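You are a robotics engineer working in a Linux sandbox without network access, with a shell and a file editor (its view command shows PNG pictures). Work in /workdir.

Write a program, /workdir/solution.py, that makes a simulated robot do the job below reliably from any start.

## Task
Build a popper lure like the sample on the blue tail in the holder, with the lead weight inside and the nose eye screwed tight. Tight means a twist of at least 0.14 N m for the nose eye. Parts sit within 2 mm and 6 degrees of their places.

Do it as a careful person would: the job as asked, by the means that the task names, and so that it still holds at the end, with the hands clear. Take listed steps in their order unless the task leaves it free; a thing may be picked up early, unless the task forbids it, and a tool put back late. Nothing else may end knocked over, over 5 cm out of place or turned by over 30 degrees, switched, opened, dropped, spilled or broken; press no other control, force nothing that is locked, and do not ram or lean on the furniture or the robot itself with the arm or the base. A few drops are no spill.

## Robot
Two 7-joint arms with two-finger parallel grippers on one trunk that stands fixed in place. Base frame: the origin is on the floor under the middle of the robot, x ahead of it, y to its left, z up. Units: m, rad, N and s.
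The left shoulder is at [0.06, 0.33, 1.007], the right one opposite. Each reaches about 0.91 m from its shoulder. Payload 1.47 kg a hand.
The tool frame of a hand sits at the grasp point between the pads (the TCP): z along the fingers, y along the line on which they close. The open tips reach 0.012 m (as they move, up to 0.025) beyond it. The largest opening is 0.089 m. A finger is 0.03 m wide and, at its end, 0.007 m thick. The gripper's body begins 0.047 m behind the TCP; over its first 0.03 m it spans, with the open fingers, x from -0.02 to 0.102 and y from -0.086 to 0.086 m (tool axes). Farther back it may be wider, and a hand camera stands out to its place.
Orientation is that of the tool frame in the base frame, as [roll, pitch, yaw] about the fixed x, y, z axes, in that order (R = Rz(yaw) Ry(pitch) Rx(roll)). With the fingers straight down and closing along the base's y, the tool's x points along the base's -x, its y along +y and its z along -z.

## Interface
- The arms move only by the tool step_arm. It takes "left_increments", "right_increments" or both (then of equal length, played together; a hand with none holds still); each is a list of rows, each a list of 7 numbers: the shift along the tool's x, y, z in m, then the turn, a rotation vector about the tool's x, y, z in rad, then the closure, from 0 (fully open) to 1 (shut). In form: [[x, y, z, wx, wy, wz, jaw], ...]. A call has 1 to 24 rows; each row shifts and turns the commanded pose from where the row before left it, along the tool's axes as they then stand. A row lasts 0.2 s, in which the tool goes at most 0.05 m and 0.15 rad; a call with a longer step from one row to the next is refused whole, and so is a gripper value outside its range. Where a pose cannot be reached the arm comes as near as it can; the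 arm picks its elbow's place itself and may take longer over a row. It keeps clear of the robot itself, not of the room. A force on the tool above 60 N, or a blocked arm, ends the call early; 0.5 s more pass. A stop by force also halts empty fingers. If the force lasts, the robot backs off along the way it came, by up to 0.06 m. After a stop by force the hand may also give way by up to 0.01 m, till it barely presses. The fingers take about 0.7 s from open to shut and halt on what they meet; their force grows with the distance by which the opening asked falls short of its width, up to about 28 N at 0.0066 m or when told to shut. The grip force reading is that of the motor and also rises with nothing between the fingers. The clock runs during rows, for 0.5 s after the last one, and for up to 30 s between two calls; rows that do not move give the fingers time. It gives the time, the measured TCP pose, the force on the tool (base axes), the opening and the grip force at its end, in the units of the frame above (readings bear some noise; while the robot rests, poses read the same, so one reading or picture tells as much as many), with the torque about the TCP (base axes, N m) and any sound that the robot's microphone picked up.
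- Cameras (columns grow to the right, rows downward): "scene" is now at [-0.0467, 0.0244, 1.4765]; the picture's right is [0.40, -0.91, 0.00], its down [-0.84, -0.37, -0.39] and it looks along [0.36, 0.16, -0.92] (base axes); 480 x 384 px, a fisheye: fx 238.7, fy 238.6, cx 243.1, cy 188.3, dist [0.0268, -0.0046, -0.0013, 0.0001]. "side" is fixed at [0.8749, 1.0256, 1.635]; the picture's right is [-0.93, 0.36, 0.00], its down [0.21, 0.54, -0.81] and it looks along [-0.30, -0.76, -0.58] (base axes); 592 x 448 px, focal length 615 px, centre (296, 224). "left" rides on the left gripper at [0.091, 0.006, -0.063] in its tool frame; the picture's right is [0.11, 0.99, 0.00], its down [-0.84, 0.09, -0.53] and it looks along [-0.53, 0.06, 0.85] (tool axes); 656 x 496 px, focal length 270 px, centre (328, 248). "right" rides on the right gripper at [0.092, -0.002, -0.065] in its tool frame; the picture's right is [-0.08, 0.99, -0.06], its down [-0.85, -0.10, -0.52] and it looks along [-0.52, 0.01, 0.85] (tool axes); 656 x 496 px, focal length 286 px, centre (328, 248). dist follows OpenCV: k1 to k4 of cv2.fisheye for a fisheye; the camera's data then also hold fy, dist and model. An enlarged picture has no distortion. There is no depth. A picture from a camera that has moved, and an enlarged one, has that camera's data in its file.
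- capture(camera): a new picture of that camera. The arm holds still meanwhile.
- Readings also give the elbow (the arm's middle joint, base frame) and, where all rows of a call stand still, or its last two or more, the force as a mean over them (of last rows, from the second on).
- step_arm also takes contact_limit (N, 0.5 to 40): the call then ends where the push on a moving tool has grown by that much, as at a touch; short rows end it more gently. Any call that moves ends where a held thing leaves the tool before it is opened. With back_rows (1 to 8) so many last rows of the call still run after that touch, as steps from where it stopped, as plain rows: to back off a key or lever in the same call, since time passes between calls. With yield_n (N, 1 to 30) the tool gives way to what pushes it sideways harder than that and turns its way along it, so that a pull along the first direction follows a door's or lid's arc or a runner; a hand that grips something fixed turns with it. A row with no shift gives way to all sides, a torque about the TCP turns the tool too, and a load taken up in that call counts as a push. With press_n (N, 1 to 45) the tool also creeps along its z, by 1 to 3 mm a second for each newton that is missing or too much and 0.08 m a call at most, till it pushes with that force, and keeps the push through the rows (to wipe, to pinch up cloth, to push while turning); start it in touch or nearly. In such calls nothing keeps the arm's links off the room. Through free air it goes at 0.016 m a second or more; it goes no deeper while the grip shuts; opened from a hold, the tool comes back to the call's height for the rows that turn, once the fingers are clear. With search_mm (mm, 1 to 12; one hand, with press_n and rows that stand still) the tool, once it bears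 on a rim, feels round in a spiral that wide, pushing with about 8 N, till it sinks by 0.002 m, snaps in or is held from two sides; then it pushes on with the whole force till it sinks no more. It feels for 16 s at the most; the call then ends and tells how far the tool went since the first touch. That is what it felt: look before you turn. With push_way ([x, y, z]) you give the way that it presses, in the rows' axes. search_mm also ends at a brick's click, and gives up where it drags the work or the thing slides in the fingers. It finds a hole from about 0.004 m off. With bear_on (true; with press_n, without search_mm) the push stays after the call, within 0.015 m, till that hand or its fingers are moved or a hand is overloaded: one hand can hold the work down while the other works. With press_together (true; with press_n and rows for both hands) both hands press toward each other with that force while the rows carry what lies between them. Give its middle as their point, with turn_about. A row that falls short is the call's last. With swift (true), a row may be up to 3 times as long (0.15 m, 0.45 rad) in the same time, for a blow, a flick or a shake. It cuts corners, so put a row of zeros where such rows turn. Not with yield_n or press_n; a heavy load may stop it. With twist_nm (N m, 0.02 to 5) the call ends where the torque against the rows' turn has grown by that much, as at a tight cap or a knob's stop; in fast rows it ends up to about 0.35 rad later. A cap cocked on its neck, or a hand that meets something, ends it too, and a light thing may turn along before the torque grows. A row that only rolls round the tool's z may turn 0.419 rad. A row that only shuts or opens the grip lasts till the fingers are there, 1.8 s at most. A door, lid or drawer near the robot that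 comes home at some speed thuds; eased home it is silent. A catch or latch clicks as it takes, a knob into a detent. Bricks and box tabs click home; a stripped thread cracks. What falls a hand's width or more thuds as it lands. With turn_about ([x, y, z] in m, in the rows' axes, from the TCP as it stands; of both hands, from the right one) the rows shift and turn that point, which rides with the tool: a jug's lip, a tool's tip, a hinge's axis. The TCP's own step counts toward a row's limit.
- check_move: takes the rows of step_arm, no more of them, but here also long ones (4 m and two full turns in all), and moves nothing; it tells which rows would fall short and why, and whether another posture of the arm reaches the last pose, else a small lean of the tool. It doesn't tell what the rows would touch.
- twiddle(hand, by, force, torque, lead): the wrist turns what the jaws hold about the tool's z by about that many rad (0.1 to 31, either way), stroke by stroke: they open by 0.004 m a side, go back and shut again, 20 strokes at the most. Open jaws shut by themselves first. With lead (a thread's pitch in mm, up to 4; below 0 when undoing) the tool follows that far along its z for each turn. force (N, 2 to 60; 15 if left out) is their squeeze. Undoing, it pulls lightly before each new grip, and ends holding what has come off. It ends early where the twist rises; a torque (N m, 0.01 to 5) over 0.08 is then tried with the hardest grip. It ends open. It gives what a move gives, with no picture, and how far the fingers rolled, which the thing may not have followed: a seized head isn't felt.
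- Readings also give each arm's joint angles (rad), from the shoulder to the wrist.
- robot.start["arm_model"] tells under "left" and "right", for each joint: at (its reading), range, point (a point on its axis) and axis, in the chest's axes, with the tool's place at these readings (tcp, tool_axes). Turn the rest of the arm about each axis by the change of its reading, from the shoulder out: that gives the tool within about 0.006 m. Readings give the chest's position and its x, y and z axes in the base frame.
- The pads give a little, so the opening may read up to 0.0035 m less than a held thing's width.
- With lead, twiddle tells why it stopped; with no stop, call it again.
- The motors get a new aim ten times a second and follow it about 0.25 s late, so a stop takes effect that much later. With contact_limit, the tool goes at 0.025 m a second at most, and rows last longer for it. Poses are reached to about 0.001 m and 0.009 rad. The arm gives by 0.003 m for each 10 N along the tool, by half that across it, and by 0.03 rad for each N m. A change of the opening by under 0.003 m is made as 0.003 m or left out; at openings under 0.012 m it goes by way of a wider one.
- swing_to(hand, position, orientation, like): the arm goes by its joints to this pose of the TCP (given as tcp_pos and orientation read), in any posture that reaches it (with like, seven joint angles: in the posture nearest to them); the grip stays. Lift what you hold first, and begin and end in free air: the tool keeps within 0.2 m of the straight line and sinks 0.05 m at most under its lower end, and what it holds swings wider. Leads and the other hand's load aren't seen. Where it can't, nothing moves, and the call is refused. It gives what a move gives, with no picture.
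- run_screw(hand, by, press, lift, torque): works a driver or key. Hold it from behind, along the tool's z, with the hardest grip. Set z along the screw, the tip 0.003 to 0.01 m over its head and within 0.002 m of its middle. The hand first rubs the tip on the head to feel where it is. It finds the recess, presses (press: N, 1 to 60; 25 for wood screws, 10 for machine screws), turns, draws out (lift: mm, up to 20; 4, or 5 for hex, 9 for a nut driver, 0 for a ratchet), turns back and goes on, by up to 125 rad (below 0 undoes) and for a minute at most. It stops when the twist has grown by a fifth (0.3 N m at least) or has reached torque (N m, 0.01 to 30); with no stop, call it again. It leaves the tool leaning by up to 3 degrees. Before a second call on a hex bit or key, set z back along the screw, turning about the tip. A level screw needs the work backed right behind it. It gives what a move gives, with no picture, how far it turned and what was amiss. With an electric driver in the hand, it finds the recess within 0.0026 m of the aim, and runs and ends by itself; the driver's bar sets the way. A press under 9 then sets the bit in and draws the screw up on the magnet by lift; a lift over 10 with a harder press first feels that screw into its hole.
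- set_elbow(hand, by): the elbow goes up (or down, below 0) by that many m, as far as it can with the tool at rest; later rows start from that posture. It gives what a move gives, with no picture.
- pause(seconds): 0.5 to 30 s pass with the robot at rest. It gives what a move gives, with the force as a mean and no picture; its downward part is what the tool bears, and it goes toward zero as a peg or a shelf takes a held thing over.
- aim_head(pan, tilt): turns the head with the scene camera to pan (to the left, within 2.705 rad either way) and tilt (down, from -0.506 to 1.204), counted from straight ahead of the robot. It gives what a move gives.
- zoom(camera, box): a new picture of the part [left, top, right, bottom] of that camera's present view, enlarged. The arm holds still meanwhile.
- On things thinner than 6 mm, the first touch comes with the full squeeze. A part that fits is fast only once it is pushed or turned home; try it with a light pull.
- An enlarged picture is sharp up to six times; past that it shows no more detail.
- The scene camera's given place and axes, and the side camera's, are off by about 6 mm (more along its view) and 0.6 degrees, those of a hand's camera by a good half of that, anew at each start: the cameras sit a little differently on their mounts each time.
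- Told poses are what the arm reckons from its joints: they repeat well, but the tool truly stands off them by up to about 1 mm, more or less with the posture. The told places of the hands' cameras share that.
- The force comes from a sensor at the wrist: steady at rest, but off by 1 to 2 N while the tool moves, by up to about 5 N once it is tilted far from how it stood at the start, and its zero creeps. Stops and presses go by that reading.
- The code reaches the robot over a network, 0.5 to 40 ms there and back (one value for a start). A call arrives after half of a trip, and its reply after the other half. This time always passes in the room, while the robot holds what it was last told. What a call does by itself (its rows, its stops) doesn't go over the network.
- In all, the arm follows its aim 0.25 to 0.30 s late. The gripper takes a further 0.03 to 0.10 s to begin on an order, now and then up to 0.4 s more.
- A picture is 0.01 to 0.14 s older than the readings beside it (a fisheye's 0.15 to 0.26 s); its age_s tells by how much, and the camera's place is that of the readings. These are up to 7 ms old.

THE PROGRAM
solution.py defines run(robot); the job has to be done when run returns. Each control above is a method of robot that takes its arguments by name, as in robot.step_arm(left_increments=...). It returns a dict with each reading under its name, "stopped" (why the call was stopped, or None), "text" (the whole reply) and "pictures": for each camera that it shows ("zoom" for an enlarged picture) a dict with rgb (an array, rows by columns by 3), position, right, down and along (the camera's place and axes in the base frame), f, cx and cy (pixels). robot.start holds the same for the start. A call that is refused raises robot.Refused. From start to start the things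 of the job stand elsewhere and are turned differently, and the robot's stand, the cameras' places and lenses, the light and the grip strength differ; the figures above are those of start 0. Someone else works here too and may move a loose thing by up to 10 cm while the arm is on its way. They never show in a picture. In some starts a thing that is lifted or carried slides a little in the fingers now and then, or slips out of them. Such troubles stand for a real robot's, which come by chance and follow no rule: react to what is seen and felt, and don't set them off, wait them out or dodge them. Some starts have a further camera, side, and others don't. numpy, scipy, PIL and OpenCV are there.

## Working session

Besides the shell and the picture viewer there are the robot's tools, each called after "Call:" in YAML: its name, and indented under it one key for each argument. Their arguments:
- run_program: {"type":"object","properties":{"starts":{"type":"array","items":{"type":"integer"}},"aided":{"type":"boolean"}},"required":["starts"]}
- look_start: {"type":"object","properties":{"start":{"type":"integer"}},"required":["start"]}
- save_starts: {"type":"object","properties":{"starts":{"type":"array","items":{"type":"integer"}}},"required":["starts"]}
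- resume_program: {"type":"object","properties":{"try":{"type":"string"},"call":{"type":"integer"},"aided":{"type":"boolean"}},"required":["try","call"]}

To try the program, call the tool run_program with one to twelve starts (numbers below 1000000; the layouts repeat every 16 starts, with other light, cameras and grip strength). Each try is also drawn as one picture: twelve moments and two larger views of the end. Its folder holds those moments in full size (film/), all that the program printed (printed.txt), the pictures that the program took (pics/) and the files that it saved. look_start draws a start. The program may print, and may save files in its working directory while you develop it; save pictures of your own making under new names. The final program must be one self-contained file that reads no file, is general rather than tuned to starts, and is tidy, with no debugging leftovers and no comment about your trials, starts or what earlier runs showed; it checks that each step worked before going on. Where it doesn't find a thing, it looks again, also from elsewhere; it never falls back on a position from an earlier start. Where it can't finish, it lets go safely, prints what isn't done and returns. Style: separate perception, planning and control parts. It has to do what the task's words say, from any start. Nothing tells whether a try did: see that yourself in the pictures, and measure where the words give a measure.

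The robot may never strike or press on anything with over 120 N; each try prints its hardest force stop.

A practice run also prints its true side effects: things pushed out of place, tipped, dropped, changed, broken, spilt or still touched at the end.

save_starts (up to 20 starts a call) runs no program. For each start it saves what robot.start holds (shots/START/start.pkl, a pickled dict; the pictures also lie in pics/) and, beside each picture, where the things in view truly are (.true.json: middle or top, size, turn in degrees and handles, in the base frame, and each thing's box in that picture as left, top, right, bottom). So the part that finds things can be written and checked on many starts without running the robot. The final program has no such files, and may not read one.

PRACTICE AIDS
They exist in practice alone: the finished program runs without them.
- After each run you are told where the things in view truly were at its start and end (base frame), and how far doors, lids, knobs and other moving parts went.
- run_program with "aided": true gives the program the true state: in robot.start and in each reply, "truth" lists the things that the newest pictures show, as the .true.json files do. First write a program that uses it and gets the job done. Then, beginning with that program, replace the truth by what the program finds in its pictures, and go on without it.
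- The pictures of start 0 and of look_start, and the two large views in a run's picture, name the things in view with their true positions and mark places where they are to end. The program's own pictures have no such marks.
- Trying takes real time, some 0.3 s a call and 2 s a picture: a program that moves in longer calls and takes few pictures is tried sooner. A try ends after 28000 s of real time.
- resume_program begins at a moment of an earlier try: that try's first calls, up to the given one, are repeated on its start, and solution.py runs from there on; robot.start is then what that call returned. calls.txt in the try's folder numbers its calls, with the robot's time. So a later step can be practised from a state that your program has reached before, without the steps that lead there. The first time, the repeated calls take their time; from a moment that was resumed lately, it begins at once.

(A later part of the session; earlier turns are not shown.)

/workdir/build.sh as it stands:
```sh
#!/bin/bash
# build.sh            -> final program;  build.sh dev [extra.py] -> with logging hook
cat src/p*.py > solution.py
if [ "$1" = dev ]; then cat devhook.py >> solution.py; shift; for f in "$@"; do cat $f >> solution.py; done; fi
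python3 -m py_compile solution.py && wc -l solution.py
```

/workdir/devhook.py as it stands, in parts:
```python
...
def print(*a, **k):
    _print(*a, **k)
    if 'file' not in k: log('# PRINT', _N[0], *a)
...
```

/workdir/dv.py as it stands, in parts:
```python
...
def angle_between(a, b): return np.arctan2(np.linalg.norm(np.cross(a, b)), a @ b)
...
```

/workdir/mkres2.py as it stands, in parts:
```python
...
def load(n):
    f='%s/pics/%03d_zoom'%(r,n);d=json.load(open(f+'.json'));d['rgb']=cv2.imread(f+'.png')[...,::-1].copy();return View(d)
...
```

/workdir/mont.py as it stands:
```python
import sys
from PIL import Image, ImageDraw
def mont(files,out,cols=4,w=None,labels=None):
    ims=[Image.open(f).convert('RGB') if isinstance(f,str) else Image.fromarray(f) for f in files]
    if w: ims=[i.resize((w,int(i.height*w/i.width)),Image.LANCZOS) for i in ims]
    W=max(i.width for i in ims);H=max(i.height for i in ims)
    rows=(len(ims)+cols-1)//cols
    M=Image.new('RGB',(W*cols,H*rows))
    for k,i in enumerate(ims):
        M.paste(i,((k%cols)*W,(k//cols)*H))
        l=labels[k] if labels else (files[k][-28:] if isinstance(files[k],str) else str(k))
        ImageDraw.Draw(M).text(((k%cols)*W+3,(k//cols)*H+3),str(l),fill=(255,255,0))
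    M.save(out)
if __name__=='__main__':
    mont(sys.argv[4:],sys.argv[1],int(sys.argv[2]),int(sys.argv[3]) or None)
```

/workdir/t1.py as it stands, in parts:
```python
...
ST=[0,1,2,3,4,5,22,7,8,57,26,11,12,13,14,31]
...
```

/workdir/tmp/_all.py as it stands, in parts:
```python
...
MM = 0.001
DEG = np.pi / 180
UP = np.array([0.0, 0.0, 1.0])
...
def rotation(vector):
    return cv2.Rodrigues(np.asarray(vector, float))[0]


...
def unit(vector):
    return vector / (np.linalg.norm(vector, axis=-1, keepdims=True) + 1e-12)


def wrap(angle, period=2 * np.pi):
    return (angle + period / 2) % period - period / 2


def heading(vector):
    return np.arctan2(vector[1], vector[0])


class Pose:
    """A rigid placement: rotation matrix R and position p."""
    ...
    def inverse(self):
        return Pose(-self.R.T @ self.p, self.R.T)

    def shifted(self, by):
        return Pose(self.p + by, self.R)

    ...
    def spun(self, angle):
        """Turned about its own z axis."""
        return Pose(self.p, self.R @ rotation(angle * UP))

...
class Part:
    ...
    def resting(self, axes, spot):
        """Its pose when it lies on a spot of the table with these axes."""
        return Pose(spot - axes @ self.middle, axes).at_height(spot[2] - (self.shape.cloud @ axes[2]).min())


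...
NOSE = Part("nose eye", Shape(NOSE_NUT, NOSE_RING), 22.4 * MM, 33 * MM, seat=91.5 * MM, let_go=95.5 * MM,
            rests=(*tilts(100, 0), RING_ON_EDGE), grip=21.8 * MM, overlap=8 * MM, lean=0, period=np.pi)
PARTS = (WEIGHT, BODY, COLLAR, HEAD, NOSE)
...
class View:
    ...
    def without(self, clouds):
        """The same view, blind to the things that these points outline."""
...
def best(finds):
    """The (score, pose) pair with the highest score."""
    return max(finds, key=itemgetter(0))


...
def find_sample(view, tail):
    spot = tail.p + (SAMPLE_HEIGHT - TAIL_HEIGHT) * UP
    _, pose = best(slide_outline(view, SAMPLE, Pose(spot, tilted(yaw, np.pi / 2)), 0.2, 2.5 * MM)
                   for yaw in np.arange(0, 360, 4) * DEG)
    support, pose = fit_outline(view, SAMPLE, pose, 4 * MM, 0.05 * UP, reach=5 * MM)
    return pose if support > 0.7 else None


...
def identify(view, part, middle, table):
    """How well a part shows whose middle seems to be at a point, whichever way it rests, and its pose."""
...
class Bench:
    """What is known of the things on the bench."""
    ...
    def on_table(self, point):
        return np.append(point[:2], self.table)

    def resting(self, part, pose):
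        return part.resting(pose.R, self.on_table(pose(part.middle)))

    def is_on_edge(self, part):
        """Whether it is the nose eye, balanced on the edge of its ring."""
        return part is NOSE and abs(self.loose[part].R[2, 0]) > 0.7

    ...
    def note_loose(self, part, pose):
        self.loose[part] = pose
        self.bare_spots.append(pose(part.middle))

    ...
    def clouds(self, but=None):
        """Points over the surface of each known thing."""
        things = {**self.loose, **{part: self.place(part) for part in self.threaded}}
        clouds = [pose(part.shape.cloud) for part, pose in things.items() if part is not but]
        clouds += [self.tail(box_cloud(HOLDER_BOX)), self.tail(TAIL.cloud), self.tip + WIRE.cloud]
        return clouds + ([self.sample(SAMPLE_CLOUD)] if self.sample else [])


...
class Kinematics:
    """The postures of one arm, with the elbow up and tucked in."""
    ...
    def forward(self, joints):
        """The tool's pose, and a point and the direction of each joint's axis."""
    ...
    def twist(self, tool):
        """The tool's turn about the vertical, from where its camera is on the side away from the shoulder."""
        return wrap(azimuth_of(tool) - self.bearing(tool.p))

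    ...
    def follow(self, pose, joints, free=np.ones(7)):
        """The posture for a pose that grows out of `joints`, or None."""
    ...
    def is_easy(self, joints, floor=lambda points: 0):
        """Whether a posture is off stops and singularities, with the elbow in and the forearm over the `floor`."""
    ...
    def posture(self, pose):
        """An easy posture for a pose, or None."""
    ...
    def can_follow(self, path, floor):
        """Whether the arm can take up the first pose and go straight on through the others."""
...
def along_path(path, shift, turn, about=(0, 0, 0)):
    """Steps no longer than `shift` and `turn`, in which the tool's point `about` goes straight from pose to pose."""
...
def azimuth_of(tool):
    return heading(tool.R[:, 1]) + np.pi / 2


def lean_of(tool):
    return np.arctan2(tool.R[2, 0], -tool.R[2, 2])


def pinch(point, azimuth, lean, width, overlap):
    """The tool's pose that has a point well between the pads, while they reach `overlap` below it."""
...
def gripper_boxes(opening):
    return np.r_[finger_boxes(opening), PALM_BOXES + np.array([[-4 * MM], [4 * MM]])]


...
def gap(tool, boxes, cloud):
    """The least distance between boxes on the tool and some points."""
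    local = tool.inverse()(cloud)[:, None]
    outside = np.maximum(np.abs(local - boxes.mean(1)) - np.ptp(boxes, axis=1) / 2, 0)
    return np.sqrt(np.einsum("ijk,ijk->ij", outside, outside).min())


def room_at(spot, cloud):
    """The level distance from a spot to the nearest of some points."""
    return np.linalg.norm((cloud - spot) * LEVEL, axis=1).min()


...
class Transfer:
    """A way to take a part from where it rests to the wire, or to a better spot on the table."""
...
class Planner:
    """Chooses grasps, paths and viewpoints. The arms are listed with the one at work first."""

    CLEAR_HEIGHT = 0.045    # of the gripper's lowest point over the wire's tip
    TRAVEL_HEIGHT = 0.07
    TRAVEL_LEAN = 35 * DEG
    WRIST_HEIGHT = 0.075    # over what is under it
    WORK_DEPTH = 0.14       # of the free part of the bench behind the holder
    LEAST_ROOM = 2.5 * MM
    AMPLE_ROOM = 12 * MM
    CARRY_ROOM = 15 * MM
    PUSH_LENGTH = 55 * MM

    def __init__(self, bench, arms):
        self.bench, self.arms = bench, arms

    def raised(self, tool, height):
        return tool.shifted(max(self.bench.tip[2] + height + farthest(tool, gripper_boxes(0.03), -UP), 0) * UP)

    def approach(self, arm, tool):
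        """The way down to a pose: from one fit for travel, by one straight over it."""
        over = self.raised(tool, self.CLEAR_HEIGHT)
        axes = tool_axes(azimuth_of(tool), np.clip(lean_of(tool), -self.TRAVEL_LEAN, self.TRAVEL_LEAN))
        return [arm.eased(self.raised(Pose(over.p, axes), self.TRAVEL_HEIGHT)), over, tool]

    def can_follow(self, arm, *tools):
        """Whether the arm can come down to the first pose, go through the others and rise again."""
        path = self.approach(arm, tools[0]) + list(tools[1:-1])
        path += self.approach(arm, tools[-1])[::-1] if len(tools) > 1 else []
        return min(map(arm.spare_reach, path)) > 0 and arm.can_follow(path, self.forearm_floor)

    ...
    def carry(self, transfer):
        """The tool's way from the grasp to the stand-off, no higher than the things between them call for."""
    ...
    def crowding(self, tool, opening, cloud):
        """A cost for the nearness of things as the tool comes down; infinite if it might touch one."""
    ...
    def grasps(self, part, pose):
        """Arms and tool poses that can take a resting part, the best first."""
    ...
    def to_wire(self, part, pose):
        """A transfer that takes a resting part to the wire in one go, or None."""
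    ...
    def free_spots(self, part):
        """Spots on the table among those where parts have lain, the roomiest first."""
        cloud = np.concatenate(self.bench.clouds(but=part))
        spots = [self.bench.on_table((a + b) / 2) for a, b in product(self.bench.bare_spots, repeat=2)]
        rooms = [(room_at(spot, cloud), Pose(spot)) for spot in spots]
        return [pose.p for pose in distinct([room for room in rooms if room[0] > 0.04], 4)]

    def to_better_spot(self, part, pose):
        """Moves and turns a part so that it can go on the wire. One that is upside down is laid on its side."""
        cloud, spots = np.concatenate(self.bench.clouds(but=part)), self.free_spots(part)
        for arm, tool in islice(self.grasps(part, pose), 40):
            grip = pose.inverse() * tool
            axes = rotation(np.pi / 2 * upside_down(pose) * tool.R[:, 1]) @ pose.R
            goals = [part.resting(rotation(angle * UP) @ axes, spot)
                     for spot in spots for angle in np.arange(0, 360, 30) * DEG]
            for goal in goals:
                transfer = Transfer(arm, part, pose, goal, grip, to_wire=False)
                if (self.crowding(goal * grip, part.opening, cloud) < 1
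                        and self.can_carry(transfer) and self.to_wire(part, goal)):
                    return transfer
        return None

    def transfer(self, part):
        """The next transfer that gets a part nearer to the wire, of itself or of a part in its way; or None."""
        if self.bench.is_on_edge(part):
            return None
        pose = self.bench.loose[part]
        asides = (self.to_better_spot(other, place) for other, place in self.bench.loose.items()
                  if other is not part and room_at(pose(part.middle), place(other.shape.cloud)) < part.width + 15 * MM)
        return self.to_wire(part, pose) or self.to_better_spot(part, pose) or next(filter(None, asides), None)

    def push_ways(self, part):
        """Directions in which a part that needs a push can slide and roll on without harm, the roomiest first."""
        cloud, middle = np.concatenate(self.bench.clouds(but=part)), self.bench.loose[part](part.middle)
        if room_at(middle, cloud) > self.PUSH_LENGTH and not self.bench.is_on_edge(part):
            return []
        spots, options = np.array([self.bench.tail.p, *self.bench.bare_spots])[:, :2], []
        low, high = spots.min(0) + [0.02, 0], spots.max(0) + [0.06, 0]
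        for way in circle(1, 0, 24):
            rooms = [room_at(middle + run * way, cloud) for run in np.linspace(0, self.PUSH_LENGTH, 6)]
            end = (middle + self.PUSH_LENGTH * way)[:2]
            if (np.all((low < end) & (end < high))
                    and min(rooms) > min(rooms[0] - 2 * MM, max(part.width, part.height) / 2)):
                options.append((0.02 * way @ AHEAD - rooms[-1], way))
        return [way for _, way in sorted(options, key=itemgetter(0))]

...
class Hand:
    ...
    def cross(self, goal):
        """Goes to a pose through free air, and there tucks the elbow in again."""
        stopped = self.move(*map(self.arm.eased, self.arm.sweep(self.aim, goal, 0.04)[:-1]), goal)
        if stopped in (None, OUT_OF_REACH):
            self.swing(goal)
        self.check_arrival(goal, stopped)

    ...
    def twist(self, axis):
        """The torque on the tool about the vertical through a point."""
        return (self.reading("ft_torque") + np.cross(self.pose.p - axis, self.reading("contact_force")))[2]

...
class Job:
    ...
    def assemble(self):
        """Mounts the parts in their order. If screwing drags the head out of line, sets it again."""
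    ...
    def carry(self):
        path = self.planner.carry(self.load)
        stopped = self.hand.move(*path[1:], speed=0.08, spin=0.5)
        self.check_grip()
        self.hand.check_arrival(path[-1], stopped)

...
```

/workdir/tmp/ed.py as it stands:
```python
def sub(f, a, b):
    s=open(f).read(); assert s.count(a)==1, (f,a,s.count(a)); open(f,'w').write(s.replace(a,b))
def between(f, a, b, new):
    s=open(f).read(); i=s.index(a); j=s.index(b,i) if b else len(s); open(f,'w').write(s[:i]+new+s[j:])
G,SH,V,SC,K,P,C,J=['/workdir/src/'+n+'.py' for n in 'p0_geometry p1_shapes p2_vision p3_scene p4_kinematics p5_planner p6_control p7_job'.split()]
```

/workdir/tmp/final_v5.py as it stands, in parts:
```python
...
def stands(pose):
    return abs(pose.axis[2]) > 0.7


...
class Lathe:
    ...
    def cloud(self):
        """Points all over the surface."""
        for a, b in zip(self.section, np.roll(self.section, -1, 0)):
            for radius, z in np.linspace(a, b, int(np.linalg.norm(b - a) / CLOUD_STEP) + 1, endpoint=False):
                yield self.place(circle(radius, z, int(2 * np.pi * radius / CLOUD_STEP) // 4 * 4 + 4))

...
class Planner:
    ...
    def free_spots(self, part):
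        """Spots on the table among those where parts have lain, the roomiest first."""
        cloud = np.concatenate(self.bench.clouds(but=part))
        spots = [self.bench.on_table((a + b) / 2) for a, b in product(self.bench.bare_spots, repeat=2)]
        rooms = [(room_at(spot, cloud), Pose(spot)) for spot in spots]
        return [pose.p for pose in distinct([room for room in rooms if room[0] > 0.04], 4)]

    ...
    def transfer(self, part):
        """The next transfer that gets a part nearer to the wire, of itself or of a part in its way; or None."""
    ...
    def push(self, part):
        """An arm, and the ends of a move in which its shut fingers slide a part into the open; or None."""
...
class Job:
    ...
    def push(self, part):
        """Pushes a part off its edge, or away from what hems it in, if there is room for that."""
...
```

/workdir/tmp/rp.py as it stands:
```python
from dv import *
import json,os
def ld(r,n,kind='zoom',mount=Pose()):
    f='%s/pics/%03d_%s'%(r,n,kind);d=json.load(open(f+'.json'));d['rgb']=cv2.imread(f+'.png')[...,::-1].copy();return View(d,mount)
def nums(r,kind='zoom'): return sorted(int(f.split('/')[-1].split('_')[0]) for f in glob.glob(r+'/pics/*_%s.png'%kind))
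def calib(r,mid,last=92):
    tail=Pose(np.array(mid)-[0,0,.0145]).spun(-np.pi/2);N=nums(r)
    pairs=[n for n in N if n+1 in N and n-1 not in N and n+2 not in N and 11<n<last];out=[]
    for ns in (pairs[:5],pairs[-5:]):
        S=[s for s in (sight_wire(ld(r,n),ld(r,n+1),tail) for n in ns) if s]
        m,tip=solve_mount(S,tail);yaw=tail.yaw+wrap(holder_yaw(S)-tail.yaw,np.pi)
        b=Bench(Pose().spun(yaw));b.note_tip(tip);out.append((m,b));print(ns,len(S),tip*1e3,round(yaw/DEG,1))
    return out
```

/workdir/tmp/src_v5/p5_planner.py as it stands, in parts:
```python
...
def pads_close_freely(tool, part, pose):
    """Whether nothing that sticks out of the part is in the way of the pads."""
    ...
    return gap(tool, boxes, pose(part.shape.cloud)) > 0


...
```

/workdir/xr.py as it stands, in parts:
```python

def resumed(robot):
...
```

```bash
cd /workdir && export PYTHONPATH=$PYTHONPATH:.:tmp OMP_NUM_THREADS=1; cat t1.py | head -40; cat > tmp/q23.py <<'E'
from rp import *
r='runs/043_start237';C=calib(r,[.733,.019,.892]);print(nums(r,'left'),nums(r,'right'))
st=pickle.load(open('shots/237/start.pkl','rb'))
chest=Pose(st['chest position'],np.array(st['chest axes']).T)
arms=[Kinematics(st['arm_model'][s],chest) for s in ('right','left')]
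side='right' if nums(r,'right')[-1]>nums(r,'left')[-1] else 'left';m,b=C[side=='left'];n=nums(r,side)[-1]
b.sample=find_sample(ld(r,n,side,m),b.tail);b.threaded=list(PARTS[:4])
b.bare_spots=[np.array(p) for p in ([.687,-.042,.814],[.626,-.002,.827],[.717,.19,.808],[.649,.121,.828],[.689,-.116,.809])]
s,p=best(identify(ld(r,k,mount=m).without(b.clouds()),NOSE,np.array([.66,-.09,.809]),b.table) for k in nums(r) if k>n+4);b.note_loose(NOSE,p)
print(side,s,p.p,heading(p.axis)/DEG,b.sample.p)
pickle.dump((b.tail.__dict__,b.sample.__dict__,p.__dict__,b.bare_spots),open('tmp/c237.pkl','wb'))
pl=Planner(b,arms)
print('wire',pl.to_wire(NOSE,p),'spots',pl.free_spots(NOSE),'better',pl.to_better_spot(NOSE,p))
print([('RL'[int(a.outward>0)],round(wrap(azimuth_of(t))/DEG),round(lean_of(t)/DEG)) for a,t in pl.grasps(NOSE,p)])
for spot in pl.free_spots(NOSE):
    print(spot,[(a,'RL'[int(t.arm.outward>0)]) for a in range(0,360,15) for t in [pl.to_wire(NOSE,NOSE.resting(rotation(a*DEG*UP)@p.R,spot))] if t])
E
time python3 tmp/q23.py
```

```text
from dv import *
sys.path.insert(0,'tmp');from lay import layout
NAMES = {WEIGHT: 'lead weight', BODY: 'white lure body', COLLAR: 'silver hook collar', HEAD: 'red lure head', NOSE: 'nose eye'}
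ST=[0,1,2,3,4,5,22,7,8,57,26,11,12,13,14,31]
def world(s):
    T=layout(s);d=pickle.load(open(f'shots/{s}/start.pkl','rb'))
    table=T['lead weight']['foot_top_z'][0]
    t=T.get('blue lure tail',dict(centre=[.733,.02],yaw=-90))
    b=Bench(Pose([*t['centre'][:2],table+TAIL_HEIGHT]).spun(t['yaw']*DEG))
    b.sample=Pose(b.tail([-.03,.09,SAMPLE_HEIGHT-TAIL_HEIGHT]),tilted(t['yaw']*DEG+np.pi/2,np.pi/2))
    for p in PARTS:
        e=T[NAMES[p]];b.loose[p]=p.resting(tilted(e['yaw']*DEG,e['tilt']*DEG),b.on_table(np.array(e['centre'])))
        if p is COLLAR:b.loose[p]=b.loose[p]*Pose([-.005,0,0])
    b.bare_spots=[q(p.middle) for p,q in b.loose.items()]
    chest=Pose(d["chest position"], np.array(d["chest axes"]).T)
    arms=[Kinematics(d['arm_model'][x],chest) for x in('left','right')]

    return b,Planner(b,arms)
def desc(arm,tool):
    az=heading(tool.R[:,1])+np.pi/2;return '%4d/%3d'%(wrap(az-arm.bearing(tool.p))/DEG,round(np.arctan2(tool.R[2,0],-tool.R[2,2])/DEG))
def use(P,a):P.arms.sort(key=lambda x:x is not a)
if __name__=='__main__':
  for s in (map(int,sys.argv[1:]) if sys.argv[1:] else ST):
    b,P=world(s);row='%2d cal%d tab%d'%(s%16,len(list(P.wire_viewpoints())),len(list(P.table_viewpoints())))
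    for p in PARTS:
        t0=time.time()
        while True:
            t=P.transfer(p)
            if t is None: row+=' | NONE';break
            use(P,t.arm);cl=np.concatenate(b.clouds(but=p))
            row+=' | %s%s%s>%s r%2d'%('' if t.to_wire else 'RELAY','LR'[int(t.arm.outward<0)],desc(t.arm,t.source*t.grip),desc(t.arm,t.goal*t.grip),gap(t.source*t.grip,gripper_boxes(p.width+.012),cl)/MM)
            if t.to_wire:break
            b.loose[p]=t.goal
        del b.loose[p];b.threaded.append(p);row+=' %.0fs'%(time.time()-t0)
    row+=' side%s'%desc(P.arms[0],next(P.side_viewpoints()))
    k=P.stroke(NOSE,b.place(NOSE),-np.pi/2,False);row+=' str %s'%(k and 'LR'[int(k[0].outward<0)]+desc(*k))
    row+=' flat '+''.join((lambda k:'LR'[int(k[0].outward<0)]+str(round((b.tail.yaw-azimuth_of(k[1]))/DEG+a)%180//10) if k else '-')(P.stroke(NOSE,b.place(NOSE).spun(a*DEG),-np.pi/6,True)) for a in range(0,180,10))
    print(row.replace('  ',' ').replace('/ ','/'),flush=True)
[14, 23, 29, 38, 45] 5 [732.05  19.63 977.97] -96.6
[58, 66, 73, 80, 87] 5 [732.71  19.87 977.98] -96.3
[0, 93, 184] [0, 7, 317, 327, 336, 345, 363, 372, 381, 390, 399, 408, 416]
right 0.739527049817537 [ 0.66 -0.07  0.81] -99.25167983745918 [0.83 0.04 0.83]
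wire None spots [array([ 0.69, -0.12,  0.8 ]), array([0.68, 0.16, 0.8 ]), array([0.72, 0.19, 0.8 ]), array([ 0.66, -0.09,  0.8 ])] better None
[('R', 81, 25), ('R', 81, 38), ('R', -99, -25), ('R', -114, 0), ('R', 81, 50), ('R', 81, 10), ('R', 66, 38), ('R', 96, 38), ('R', 66, 50), ('R', 96, 50), ('L', -84, 38), ('L', -84, 50)]
[ 0.69 -0.12  0.8 ] []
[0.68 0.16 0.8 ] []
[0.72 0.19 0.8 ] []
[ 0.66 -0.09  0.8 ] []
real	2m19.423s
user	2m17.364s
sys	0m0.272s
```

```bash
cd /workdir && export PYTHONPATH=$PYTHONPATH:.:tmp OMP_NUM_THREADS=1; cat > tmp/w237.py <<'E'
from dv import *
def world():
    t,s,p,sp=pickle.load(open('tmp/c237.pkl','rb'));b=Bench(Pose(**t));b.sample=Pose(**s);p=Pose(**p);b.bare_spots=sp;b.threaded=list(PARTS[:4]);b.loose[NOSE]=p
    st=pickle.load(open('shots/237/start.pkl','rb'));chest=Pose(st['chest position'],np.array(st['chest axes']).T)
    return b,Planner(b,[Kinematics(st['arm_model'][s],chest) for s in ('right','left')]),p
def why(pl,arm,*tools):
    path=pl.approach(arm,tools[0])+list(tools[1:-1]);path+=pl.approach(arm,tools[-1])[::-1] if len(tools)>1 else []
    sr=list(map(arm.spare_reach,path))
    if min(sr)<=0: return 'reach %d/%d %.3f'%(np.argmin(sr),len(sr),min(sr))
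    j=arm.posture(path[0])
    if j is None: return 'no posture'
    S=along_path(path,.05,.25)
    for k,q in enumerate(S):
        j=arm.follow(q,j)
        if j is None: return 'ik'
        if not arm.is_easy(j,pl.forearm_floor):
            tool,points,axes=arm.forward(j);ag=np.linalg.svd(np.c_[np.cross(axes,tool.p-points),.3*axes],compute_uv=False)[-1]
            return '%d/%d az%.0f lean%.0f lim%s ag%.3f j6 %.2f elb%.3f across%.2f floor%d'%(k,len(S),wrap(azimuth_of(q))/DEG,lean_of(q)/DEG,np.where((j<arm.low+.2)|(j>arm.high-.2))[0],ag,j[5],max((points[3]-arm.shoulder)*[-1,arm.outward,0]),min(points[5:,1]*arm.outward),arm.is_easy(j))
    return 'ok'
if __name__=='__main__':
    b,pl,p=world();cloud=np.concatenate(b.clouds(but=NOSE))
    for arm,tool in list(pl.grasps(NOSE,p))[2:4]+[(pl.arms[1],list(pl.grasps(NOSE,p))[3][1])]+list(pl.grasps(NOSE,p))[5:6]:
        grip=p.inverse()*tool;print('RL'[int(arm.outward>0)],round(wrap(azimuth_of(tool))/DEG),round(lean_of(tool)/DEG),'%.2f'%grip.R[2,2])
        for a in range(0,360,15):
            goal=b.tail.shifted(NOSE.let_go*UP).spun(a*DEG);t=goal*grip
            if abs(arm.twist(t))>1.0 or pl.crowding(t,NOSE.width+MM,cloud)==np.inf: continue
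            w=why(pl,arm,t);tr=Transfer(arm,NOSE,p,goal,grip,True)
            print('   az%.0f lean%.0f'%(wrap(azimuth_of(t))/DEG,lean_of(t)/DEG),w,'|',why(pl,arm,*pl.carry(tr),t) if w=='ok' else '')
E
python3 tmp/w237.py; sed -n '262,282p' runs/043_start237/calls.txt | awk '{printf "%s:%s:%s ",$1,$2,$4}'
```

```text
R -99 -25 -0.26
R -114 0 0.17
L -114 0 0.17
R 81 10 -0.00
262:375.2:step_arm 263:376.6:swing_to 264:379.7:step_arm 265:381.5:step_arm 266:382.6:pause 267:382.6:zoom 268:383.7:step_arm 269:386.5:step_arm 270:387.7:step_arm 271:390.8:step_arm 272:392.2:step_arm 273:393.8:step_arm 274:394.7:step_arm 275:397.5:step_arm 276:398.5:pause 277:398.6:capture 278:399.1:zoom 279:399.2:zoom 280:399.2:zoom 281:399.3:zoom 282:401.9:zoom 
```

```bash
cd /workdir && export PYTHONPATH=$PYTHONPATH:.:tmp OMP_NUM_THREADS=1; python3 - <<'E'
from w237 import *
b,pl,p=world();print(p.R, angle_between(p.axis,UP)/DEG, b.tail.p)
G=list(pl.grasps(NOSE,p))
for arm,tool in (G[2],G[3],G[5]):
    grip=p.inverse()*tool
    for a in (0,90,180,270):
        t=b.tail.shifted(NOSE.let_go*UP).spun(a*DEG)*grip
        print('az%.0f lean%.0f tw%.2f'%(wrap(azimuth_of(t))/DEG,lean_of(t)/DEG,arm.twist(t)),[round(gap(t,gripper_boxes(NOSE.width+MM),c)*1e3,1) for c in b.clouds(but=NOSE)][3:],why(pl,arm,t))
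print('spot')
q=NOSE.resting(rotation(99*DEG*UP)@p.R,b.on_table(np.array([.69,-.12])))
for arm,tool in list(pl.grasps(NOSE,q))[:2]:
    grip=q.inverse()*tool;print(arm.outward,wrap(azimuth_of(tool))/DEG,lean_of(tool)/DEG,grip.R[2,2])
    for a in range(0,360,15):
        goal=b.tail.shifted(NOSE.let_go*UP).spun(a*DEG);t=goal*grip
        if abs(arm.twist(t))<.6: print('  az%.0f lean%.0f'%(wrap(azimuth_of(t))/DEG,lean_of(t)/DEG),[round(gap(t,gripper_boxes(NOSE.width+MM),c)*1e3,1) for c in b.clouds(but=NOSE)][3:],why(pl,arm,t),'|',why(pl,arm,*pl.carry(Transfer(arm,NOSE,q,goal,grip,True)),t))
E
```

```text
[[ 0.99 -0.03 -0.16]
 [-0.16 -0.17 -0.97]
 [ 0.    0.98 -0.17]] 100.0 [0.73 0.02 0.88]
az173 lean75 tw2.56 [np.float64(0.0), np.float64(127.2), np.float64(90.1), np.float64(9.9), np.float64(95.9)] reach 1/3 -0.330
az-97 lean75 tw-2.19 [np.float64(0.0), np.float64(127.2), np.float64(90.1), np.float64(9.9), np.float64(122.8)] reach 1/3 -0.257
az-7 lean75 tw-0.61 [np.float64(0.0), np.float64(127.2), np.float64(90.1), np.float64(9.9), np.float64(147.9)] ok
az83 lean75 tw1.00 [np.float64(0.0), np.float64(127.2), np.float64(90.1), np.float64(9.9), np.float64(125.1)] ok
az176 lean100 tw2.61 [np.float64(0.9), np.float64(102.0), np.float64(81.4), np.float64(10.4), np.float64(65.9)] reach 2/3 -0.328
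az-94 lean100 tw-2.14 [np.float64(0.9), np.float64(95.5), np.float64(81.4), np.float64(10.4), np.float64(96.8)] reach 2/3 -0.251
az-4 lean100 tw-0.56 [np.float64(0.9), np.float64(102.0), np.float64(81.4), np.float64(10.4), np.float64(155.7)] 6/8 az-4 lean100 lim[6] ag0.116 j6 0.96 elb0.000 across-0.04 floor0
az86 lean100 tw1.05 [np.float64(0.9), np.float64(95.5), np.float64(81.4), np.float64(10.4), np.float64(95.6)] ok
az-7 lean-90 tw-0.58 [np.float64(0.0), np.float64(58.1), np.float64(58.5), np.float64(9.7), np.float64(13.2)] reach 1/3 -0.338
az83 lean-90 tw0.95 [np.float64(0.0), np.float64(48.0), np.float64(58.5), np.float64(9.7), np.float64(52.8)] reach 1/3 -0.263
az173 lean-90 tw2.53 [np.float64(0.0), np.float64(58.1), np.float64(58.5), np.float64(9.7), np.float64(138.2)] ok
az-97 lean-90 tw-2.14 [np.float64(0.0), np.float64(48.0), np.float64(58.5), np.float64(9.7), np.float64(65.7)] ok
spot
-1.0 -0.25167983745916406 10.0 0.34202014332566866
  az8 lean110 [np.float64(2.4), np.float64(84.1), np.float64(66.6), np.float64(14.4), np.float64(159.2)] 2/10 az8 lean73 lim[] ag0.049 j6 0.22 elb0.000 across0.01 floor0 | 12/53 az2 lean33 lim[] ag0.083 j6 0.25 elb0.000 across0.09 floor0
  az23 lean110 [np.float64(2.1), np.float64(80.8), np.float64(66.6), np.float64(14.4), np.float64(152.5)] 1/10 az23 lean60 lim[] ag0.053 j6 0.16 elb0.000 across0.04 floor0 | 12/52 az5 lean33 lim[] ag0.081 j6 0.22 elb0.000 across0.10 floor0
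  az38 lean110 [np.float64(2.4), np.float64(79.4), np.float64(66.7), np.float64(14.4), np.float64(138.5)] 1/10 az38 lean60 lim[] ag0.058 j6 0.23 elb0.000 across0.08 floor0 | 12/54 az8 lean32 lim[] ag0.083 j6 0.23 elb0.000 across0.10 floor0
  az53 lean110 [np.float64(2.1), np.float64(79.2), np.float64(66.6), np.float64(14.4), np.float64(123.3)] 8/10 az53 lean110 lim[6] ag0.134 j6 1.16 elb0.000 across0.11 floor0 | 12/55 az11 lean31 lim[] ag0.085 j6 0.24 elb0.000 across0.11 floor0
-1.0 -0.25167983745916406 25.000000000000004 0.5735764363510459
  az8 lean125 [np.float64(0.0), np.float64(59.0), np.float64(40.1), np.float64(14.3), np.float64(137.5)] 7/12 az8 lean125 lim[6] ag0.146 j6 1.29 elb0.000 across0.00 floor0 | 8/57 az1 lean34 lim[] ag0.073 j6 0.21 elb0.000 across0.11 floor0
  az23 lean125 [np.float64(0.0), np.float64(54.7), np.float64(40.1), np.float64(14.3), np.float64(130.7)] 1/12 az23 lean61 lim[] ag0.059 j6 0.27 elb0.000 across0.05 floor0 | 8/57 az2 lean34 lim[] ag0.072 j6 0.19 elb0.000 across0.11 floor0
  az38 lean125 [np.float64(0.0), np.float64(52.6), np.float64(40.2), np.float64(14.3), np.float64(119.7)] 2/12 az38 lean74 lim[] ag0.034 j6 0.07 elb0.000 across0.09 floor0 | 8/58 az3 lean34 lim[] ag0.073 j6 0.19 elb0.000 across0.11 floor0
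  az53 lean125 [np.float64(0.0), np.float64(52.2), np.float64(40.1), np.float64(14.3), np.float64(100.3)] 10/12 az53 lean125 lim[6] ag0.138 j6 1.53 elb0.000 across0.10 floor0 | 8/59 az4 lean33 lim[] ag0.073 j6 0.20 elb0.000 across0.12 floor0
```

```bash
cd /workdir && export PYTHONPATH=$PYTHONPATH:.:tmp OMP_NUM_THREADS=1; python3 - <<'E'
from ed import *
sub(P,"if room[0] > 0.04], 4)]","if room[0] > 0.04], 12)]")
E
python3 - <<'E'
from w237 import *
b,pl,p=world();t=time.time();T=pl.transfer(NOSE);print(len(pl.free_spots(NOSE)),T and (T.arm.outward,T.goal.p),time.time()-t)
E
cat > tmp/mc.py <<'E'
from t1 import *
from multiprocessing import Pool
def setup(c):
    s,k,i=c;rng=np.random.default_rng(s*100+k*10+i);b,P=world(s);part=PARTS[k]
    dz=(0.80+rng.choice([-.01,.008]))-b.table
    b.tail=b.tail.shifted(dz*UP);b.sample=b.sample.shifted(dz*UP);b.loose={p:q.shifted(dz*UP) for p,q in b.loose.items()}
    for p in PARTS[:k]: del b.loose[p];b.threaded.append(p)
    src=b.loose[part](part.middle);cloud=np.concatenate(b.clouds(but=part));low=cloud[cloud[:,2]<b.table+.045]
    from scipy.spatial import cKDTree
    tree=cKDTree(low[:,:2])
    while True:
        spot=src+rng.uniform()*(b.tail.p-src)*(i%2)+rotation(rng.uniform(0,7)*UP)@[rng.uniform(0,.1),0,0]
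        axes=part.rests[rng.integers(min(len(part.rests),2)) if i%2 and part is not NOSE else 0]
        pose=part.resting(rotation(rng.uniform(0,7)*UP)@axes,b.on_table(spot))
        if -.15<spot[0]-b.tail.p[0]<.07 and tree.query(pose(part.shape.cloud)[:,:2])[0].min()>.004: break
    b.note_loose(part,pose);return b,P,part,pose,tree.query(pose(part.shape.cloud)[:,:2])[0].min()
def one(c):
    b,P,part,pose,room=setup(c);t=time.process_time();T=P.transfer(part)
    res='push' if T is None and P.push(part) else 'NONE' if T is None else 'wire' if T.to_wire else 'relay'
    return c,res,round(time.process_time()-t),np.round(pose(part.middle)[:2]*1e3),np.round((pose(part.middle)-b.tail.p)[:2]*1e3),round(room*1e3),'stands' if stands(pose) else 'lies'
if __name__=='__main__':
    C=[(s,k,i) for i in range(4) for s in ST for k in range(5)]
    with Pool(3) as p:
        for r in p.imap_unordered(one,C): print(*r,flush=True)
E
nohup python3 tmp/mc.py > tmp/mc.txt 2>&1 &
sleep 500; awk '{print $4}' tmp/mc.txt | sort | uniq -c; grep -E "NONE" tmp/mc.txt
```

```text
11 (np.float64(-1.0), array([0.66, 0.13, 0.81])) 17.207446813583374
     17 NONE
     15 push
     47 relay
    241 wire
(1, 0, 1) NONE 1 [733.  43.] [36.  1.] 5 stands
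(5, 3, 1) NONE 1 [540.  64.] [-79. -17.] 23 lies
(12, 0, 1) NONE 2 [705. -28.] [ 39. -61.] 6 stands
(13, 0, 1) NONE 1 [695.  51.] [-38.  31.] 6 stands
(13, 0, 2) NONE 1 [683.  15.] [-50.  -5.] 18 stands
(14, 0, 2) NONE 1 [594.  42.] [-37. -15.] 5 stands
(3, 0, 3) NONE 1 [599.  84.] [-40.  11.] 8 stands
(4, 2, 3) NONE 2 [644.   5.] [24. 70.] 8 stands
(5, 4, 3) NONE 1 [649.  19.] [ 30. -62.] 11 lies
(8, 4, 3) NONE 1 [686.  36.] [ 32. -57.] 4 lies
(8, 3, 3) NONE 1 [574.  58.] [-80. -35.] 23 lies
(26, 4, 3) NONE 1 [ 704. -161.] [ -3. -55.] 4 lies
(11, 1, 3) NONE 1 [710. -36.] [ -0. -81.] 14 lies
(12, 4, 3) NONE 1 [622.  67.] [-44.  34.] 5 lies
(12, 3, 3) NONE 3 [669. 105.] [ 3. 72.] 5 lies
(14, 0, 3) NONE 2 [585. 103.] [-46.  46.] 18 stands
(31, 1, 3) NONE 3 [676. 165.] [-12.  73.] 6 lies
```

```bash
cd /workdir && export PYTHONPATH=$PYTHONPATH:.:tmp OMP_NUM_THREADS=1; cat > tmp/mc2.py <<'E'
from mc import *
BAD=[eval(l.split(')')[0]+')') for l in open('tmp/mc.txt') if 'NONE' in l]
if __name__=='__main__':
  ims=[]
  for c in BAD:
    b,P,part,pose,room=setup(c);ways=P.push_ways(part);others=np.concatenate(b.clouds(but=part))
    point=b.on_table(pose(part.middle))+5*MM*UP+part.width/5*unit(sum(ways,np.zeros(3)))
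    tools=[pinch(point,a*DEG,l*DEG,0,4*MM) for l in (0,25,-25,38,50,-45,60) for a in range(0,360,15)]
    free=[t for t in tools if P.crowding(t,0,others)<np.inf]
    print(c,'grasps',len(list(P.grasps(part,pose))),'ways',len(ways),'free',len(free),'stances',sum(P.can_follow(a,t) for t in free for a in P.arms))
    im=np.zeros((200,200,3),np.uint8)
    for cl,col in ((others,(150,150,150)),(pose(part.shape.cloud),(255,80,80))):
        q=((b.tail.p-cl)[:,:2]*600+[90,100]).astype(int);q=q[np.all((q>=0)&(q<200),1)];im[q[:,0],q[:,1]]=col
    ims.append(im)
  mont(ims,'tmp/m.png',6)
E
python3 tmp/mc2.py
```

```text
(1, 0, 1) grasps 0 ways 2 free 0 stances 0
(5, 3, 1) grasps 0 ways 0 free 67 stances 89
(12, 0, 1) grasps 0 ways 8 free 35 stances 13
(13, 0, 1) grasps 0 ways 9 free 0 stances 0
(13, 0, 2) grasps 0 ways 8 free 3 stances 3
(14, 0, 2) grasps 0 ways 12 free 0 stances 0
(3, 0, 3) grasps 0 ways 8 free 1 stances 1
(4, 2, 3) grasps 0 ways 7 free 40 stances 27
(5, 4, 3) grasps 0 ways 8 free 24 stances 17
(8, 4, 3) grasps 0 ways 7 free 16 stances 12
(8, 3, 3) grasps 0 ways 0 free 76 stances 97
(26, 4, 3) grasps 0 ways 9 free 8 stances 1
(11, 1, 3) grasps 0 ways 4 free 49 stances 16
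(12, 4, 3) grasps 0 ways 3 free 3 stances 3
(12, 3, 3) grasps 0 ways 9 free 46 stances 30
(14, 0, 3) grasps 0 ways 13 free 16 stances 11
(31, 1, 3) grasps 0 ways 7 free 64 stances 39
```

View /workdir/tmp/m.png

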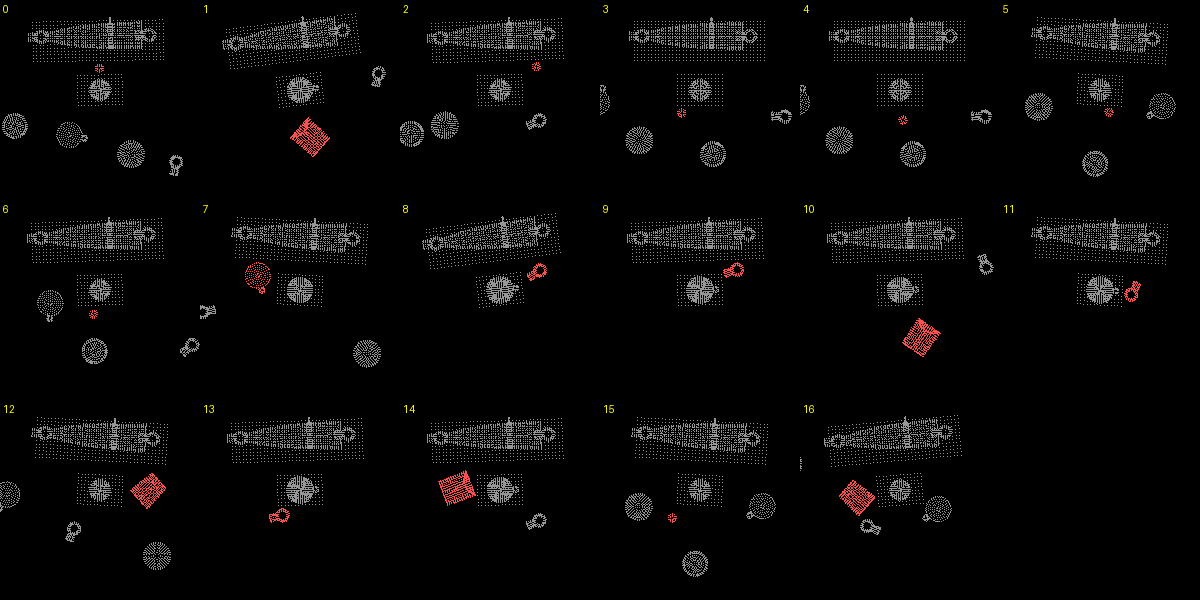

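```bash
cd /workdir && export PYTHONPATH=$PYTHONPATH:.:tmp OMP_NUM_THREADS=1; python3 - <<'E'
from ed import *
sub(P,'''        if room_at(middle, cloud) > self.PUSH_LENGTH and not self.bench.is_on_edge(part):
            return []
''','')
sub(P,"Directions in which a part that needs a push can slide","Directions in which a part can slide")
sub(P,'''    def to_better_spot(self, part, pose):''','''    def to_better_spot(self, part, spots):''')
sub(P,"cloud, spots = np.concatenate(self.bench.clouds(but=part)), self.free_spots(part)","cloud, pose = np.concatenate(self.bench.clouds(but=part)), self.bench.loose[part]")
between(P,"    def transfer(self, part):","    def push_ways(",'''    def make_room(self, part):
        """A transfer that takes a neighbour away from a part, or None. If it can be pushed, only near ones count."""
        room = part.width + 15 * MM if self.push(part) else self.HAND_ROOM
        middle = self.bench.loose[part](part.middle)
        for other, pose in self.bench.loose.items():
            if other is not part and room_at(middle, pose(other.shape.cloud)) < room:
                spots = [spot for spot in self.free_spots(other) if room_at(middle, spot + other.shape.cloud) > room]
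                transfer = self.to_better_spot(other, spots)
                if transfer:
                    return transfer
        return None

    def transfer(self, part):
        """The next transfer that gets a part nearer to the wire, of itself or of a part in its way; or None."""
        if self.bench.is_on_edge(part):
            return None
        return (self.to_wire(part, self.bench.loose[part]) or self.to_better_spot(part, self.free_spots(part))
                or self.make_room(part))

''')
sub(P,"    CARRY_ROOM = 15 * MM\n","    CARRY_ROOM = 15 * MM\n    HAND_ROOM = 90 * MM     # round a part, for a hand that leans far over\n")
E
cat > tmp/mc3.py <<'E'
from mc2 import *
def chain(c):
    b,P,part,pose,room=setup(c);out=[];t=time.process_time()
    for _ in range(6):
        T=P.transfer(part)
        if T is None: out.append('push' if P.push(part) else 'NONE');break
        if T.to_wire: out.append('wire');break
        out.append(T.part.name.split()[1]);b.note_loose(T.part,b.resting(T.part,T.goal))
    return c,out,round(time.process_time()-t)
if __name__=='__main__':
    REL=[eval(l.split(')')[0]+')') for l in open('tmp/mc.txt') if 'relay' in l or 'push' in l]
    with Pool(3) as p:
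        for r in p.map(chain,BAD,1): print(*r,end='; ')
        A=p.map(chain,REL,1)
    from collections import Counter
    print('\n',Counter((len(o),o[-1]) for _,o,_ in A),[r for r in A if r[1][-1] not in('wire','push')],max(r[2] for r in A))
E
time python3 tmp/mc3.py
```

```text
(1, 0, 1) ['NONE'] 2; (5, 3, 1) ['push'] 3; (12, 0, 1) ['NONE'] 5; (13, 0, 1) ['body', 'NONE'] 6; (13, 0, 2) ['NONE'] 4; (14, 0, 2) ['body', 'NONE'] 6; (3, 0, 3) ['body', 'collar', 'collar', 'collar', 'collar', 'collar'] 16; (4, 2, 3) ['eye', 'NONE'] 6; (5, 4, 3) ['NONE'] 3; (8, 4, 3) ['NONE'] 1; (8, 3, 3) ['push'] 3; (26, 4, 3) ['NONE'] 1; (11, 1, 3) ['head', 'NONE'] 6; (12, 4, 3) ['NONE'] 2; (12, 3, 3) ['NONE'] 5; (14, 0, 3) ['NONE'] 5; (31, 1, 3) ['NONE'] 5; 
 Counter({(2, 'wire'): 38, (1, 'push'): 15, (2, 'push'): 6, (3, 'wire'): 3}) [] 52
real	4m43.425s
user	7m19.129s
sys	1m30.074s
```

```bash
cd /workdir && export PYTHONPATH=$PYTHONPATH:.:tmp OMP_NUM_THREADS=1; cp tmp/src_v5/p5_planner.py src/ && python3 - <<'E'
from ed import *
sub(P,"if room[0] > 0.04], 4)]","if room[0] > 0.04], 12)]")
sub(P,'''        if room_at(middle, cloud) > self.PUSH_LENGTH and not self.bench.is_on_edge(part):
            return []
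''','')
sub(P,"Directions in which a part that needs a push can slide","Directions in which a part can slide")
E
python3 - <<'E'
from mc2 import *
from w237 import why
from collections import Counter
for c in ((14,0,3),(13,0,2)):
    b,P,part,pose,room=setup(c);cl=b.clouds(but=part);cloud=np.concatenate(cl);point=pose(part.grip*UP);print(c,point,b.table)
    for lean in (0,10,25,38,50,60):
        row=''
        for az in range(-120,121,15):
            t=pinch(point,az*DEG,lean*DEG,part.width,part.overlap)
            if P.crowding(t,part.opening,cloud)==np.inf:
                g=[min(gap(t.shifted(r*UP),gripper_boxes(part.opening),k) for r in (0,.03,.08)) for k in cl];row+='bchnotws'[int(np.argmin(g))] if min(g)<.0025 else '_'
            else: row+='.LR*'[P.can_follow(P.arms[0],t)+2*P.can_follow(P.arms[1],t)]
        print('%3d'%lean,row)
    t=pinch(point,0,25*DEG,part.width,part.overlap);print([why(P,a,t) for a in P.arms],pads_close_freely(t,part,pose))
E
```

```text
(14, 0, 3) [0.58 0.1  0.82] 0.808
  0 ooooowwhooooow..h
 10 ooooohhhooooootww
 25 oooohhhhooooooott
 38 ooohhhhhooooooooo
 50 hhhhhhbbbbbbbbooo
 60 hhhhhhbbbbbbbbboo
['ok', 'ok'] True
(13, 0, 2) [0.68 0.01 0.81] 0.79
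  0 wooooooowooooooot
 10 tooooooowooooooot
 25 oooobboowoooobboo
 38 oooobbbowwoobbboo
 50 oohhbbbbbbbbbbboo
 60 hhhhbbbbbbbbbbboo
['ok', 'ok'] True
```

```bash
cd /workdir && export PYTHONPATH=$PYTHONPATH:.:tmp OMP_NUM_THREADS=1; python3 mkres2.py runs/043_start237 .733 .019 .892 92; cat > x13.py <<'E'
def _run(robot):
    job = resumed(robot)
    job.bench.threaded = list(PARTS[:4]); job.to_do = [NOSE]
    job.bench.bare_spots = [np.array(p) for p in ([.687,-.042,.814],[.626,-.002,.827],[.717,.19,.808],[.649,.121,.828],[.689,-.116,.809])]
    job.assemble(); print('done')
E
./build.sh dev xr.py x13.py
```

```text
[14, 23, 29, 38, 45] 5 [ 3.76 -1.26 -3.3 ] [732.05  19.63 977.97] -96.57622347445708
[58, 66, 73, 80, 87] 5 [-2.27 -2.94 -5.5 ] [732.71  19.87 977.98] -96.25960894127904
1796 solution.py
```

Call:
resume_program:
  try: "043_start237"
  call: 276

```text
start 237: the program ran to its end; ended at 1214 s after 446 calls; force stops 0; side effects: none; picture: runs/045_start237/film.png
truly, at the start (base frame, m): lead weight middle [0.687, -0.042, 0.814], turned -144.0 degrees; white lure body middle [0.626, -0.002, 0.827], turned 104.0 degrees; silver hook collar middle [0.717, 0.19, 0.808], turned -22.0 degrees; red lure head middle [0.649, 0.121, 0.828], turned -30.0 degrees; nose eye middle [0.689, -0.116, 0.809], turned -3.0 degrees
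truly, at the end (base frame, m): lead weight middle [0.733, 0.02, 0.876], turned -170.0 degrees; white lure body middle [0.733, 0.019, 0.9], turned 96.0 degrees; silver hook collar middle [0.732, 0.015, 0.926], turned -98.0 degrees; red lure head middle [0.733, 0.019, 0.954], turned -100.0 degrees; nose eye middle [0.733, 0.02, 0.985], turned 71.0 degrees; blue lure tail middle [0.733, 0.02, 0.892], turned -99.0 degrees; lure sample middle [0.821, 0.01, 0.829], turned -86.0 degrees; tackle drawer middle [0.757, 0.139, 0.685], slid to 0.0307 (shut 0.0, open 0.32); blue tub lid middle [0.964, 0.13, 0.861], turned -83.0 degrees; white rinse tub middle [0.964, 0.13, 0.834], turned -83.0 degrees; measuring jug middle [0.998, -0.04, 0.877], turned 153.0 degrees
truly, parts that move: tackle drawer slides from 0 (shut) to 320 (open) mm: 30.7 at the start, 30.7 to 30.7 on the way, 30.7 at the end
Setback with the nose eye: it slipped out of the fingers.
Setback with the nose eye: it slipped out of the fingers.
Setback with the nose eye: it slipped out of the fingers.
Setback with the nose eye: it slipped out of the fingers.
Setback with the nose eye: no grip on it leads to the wire.
Setback with the nose eye: it slipped out of the fingers.
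Setback with the nose eye: no grip on it leads to the wire.
Setback with the nose eye: it slipped out of the fingers.
done
```

```bash
cd /workdir && export PYTHONPATH=$PYTHONPATH:.:tmp OMP_NUM_THREADS=1; R=$(ls -d runs/*_start237 | tail -1); grep STROKE $R/log.txt | tail -2; ./build.sh && python3 tmp/lint.py | cut -c1-100; diff tmp/final_v5.py solution.py; cp solution.py tmp/final_v6.py; rm -rf tmp/src_v6; cp -r src tmp/src_v6; timeout 550 python3 mock.py | grep -v "lure is built" | cut -c1-110; cp tmp/final_v5.py solution.py
```

```text
# 405 STROKE => 0.112 0.0s
# 426 STROKE => 0.271 0.0s
1695 solution.py
longest 119 trailing 0
['print("Screwing has turned the head: loosening the nose eye to set it again.")', 'print(f"Setback 
1029c1029
<         return [pose.p for pose in distinct([room for room in rooms if room[0] > 0.04], 4)]
---
>         return [pose.p for pose in distinct([room for room in rooms if room[0] > 0.04], 12)]
1056c1056
<         """Directions in which a part that needs a push can slide and roll on without harm, the roomiest first."""
---
>         """Directions in which a part can slide and roll on without harm, the roomiest first."""
1058,1059d1057
<         if room_at(middle, cloud) > self.PUSH_LENGTH and not self.bench.is_on_edge(part):
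<             return []
0 431 calls 674 s; cpu 10 (-0.44, 40) (0.123, 15, 'right') [1.0, 1.0]
1 392 calls 637 s; cpu 7 (-0.44, 41) (0.149, 59, 'left') [0.0, 1.0]
2 436 calls 704 s; cpu 9 (-0.44, 39) (0.081, 169, 'left') [1.0, -179.0]
3 411 calls 652 s; cpu 7 (-0.44, 39) (0.161, 163, 'left') [0.0, 1.0]
4 392 calls 644 s; cpu 8 (-0.464, 179) (0.064, 367, 'left') [1.0, 0.0]
5 415 calls 664 s; cpu 8 (-0.44, 39) (0.14, 214, 'left') [1.0, 0.0]
22 432 calls 684 s; cpu 8 (-0.44, 39) (0.144, 109, 'left') [1.0, 1.0]
7 388 calls 622 s; cpu 8 (-0.44, 41) (0.111, 206, 'left') [1.0, -180.0]
8 442 calls 709 s; cpu 10 (-0.44, 39) (0.061, 235, 'left') [1.0, -179.0]
57 429 calls 689 s; cpu 9 (-0.44, 41) (0.103, 248, 'left') [1.0, 1.0]
26 428 calls 697 s; cpu 11 (-0.446, 93) (0.033, 64, 'left') [1.0, 1.0]
11 439 calls 705 s; cpu 10 (-0.44, 40) (0.131, 237, 'right') [1.0, -179.0]
12 449 calls 728 s; cpu 9 (-0.44, 39) (0.092, 251, 'right') [1.0, -179.0]
13 432 calls 716 s; cpu 11 (-0.44, 40) (0.126, 63, 'left') [1.0, 1.0]
14 432 calls 688 s; cpu 8 (-0.44, 39) (0.104, 146, 'left') [1.0, -179.0]
31 441 calls 708 s; cpu 7 (-0.44, 40) (0.148, 15, 'right') [1.0, -179.0]
```

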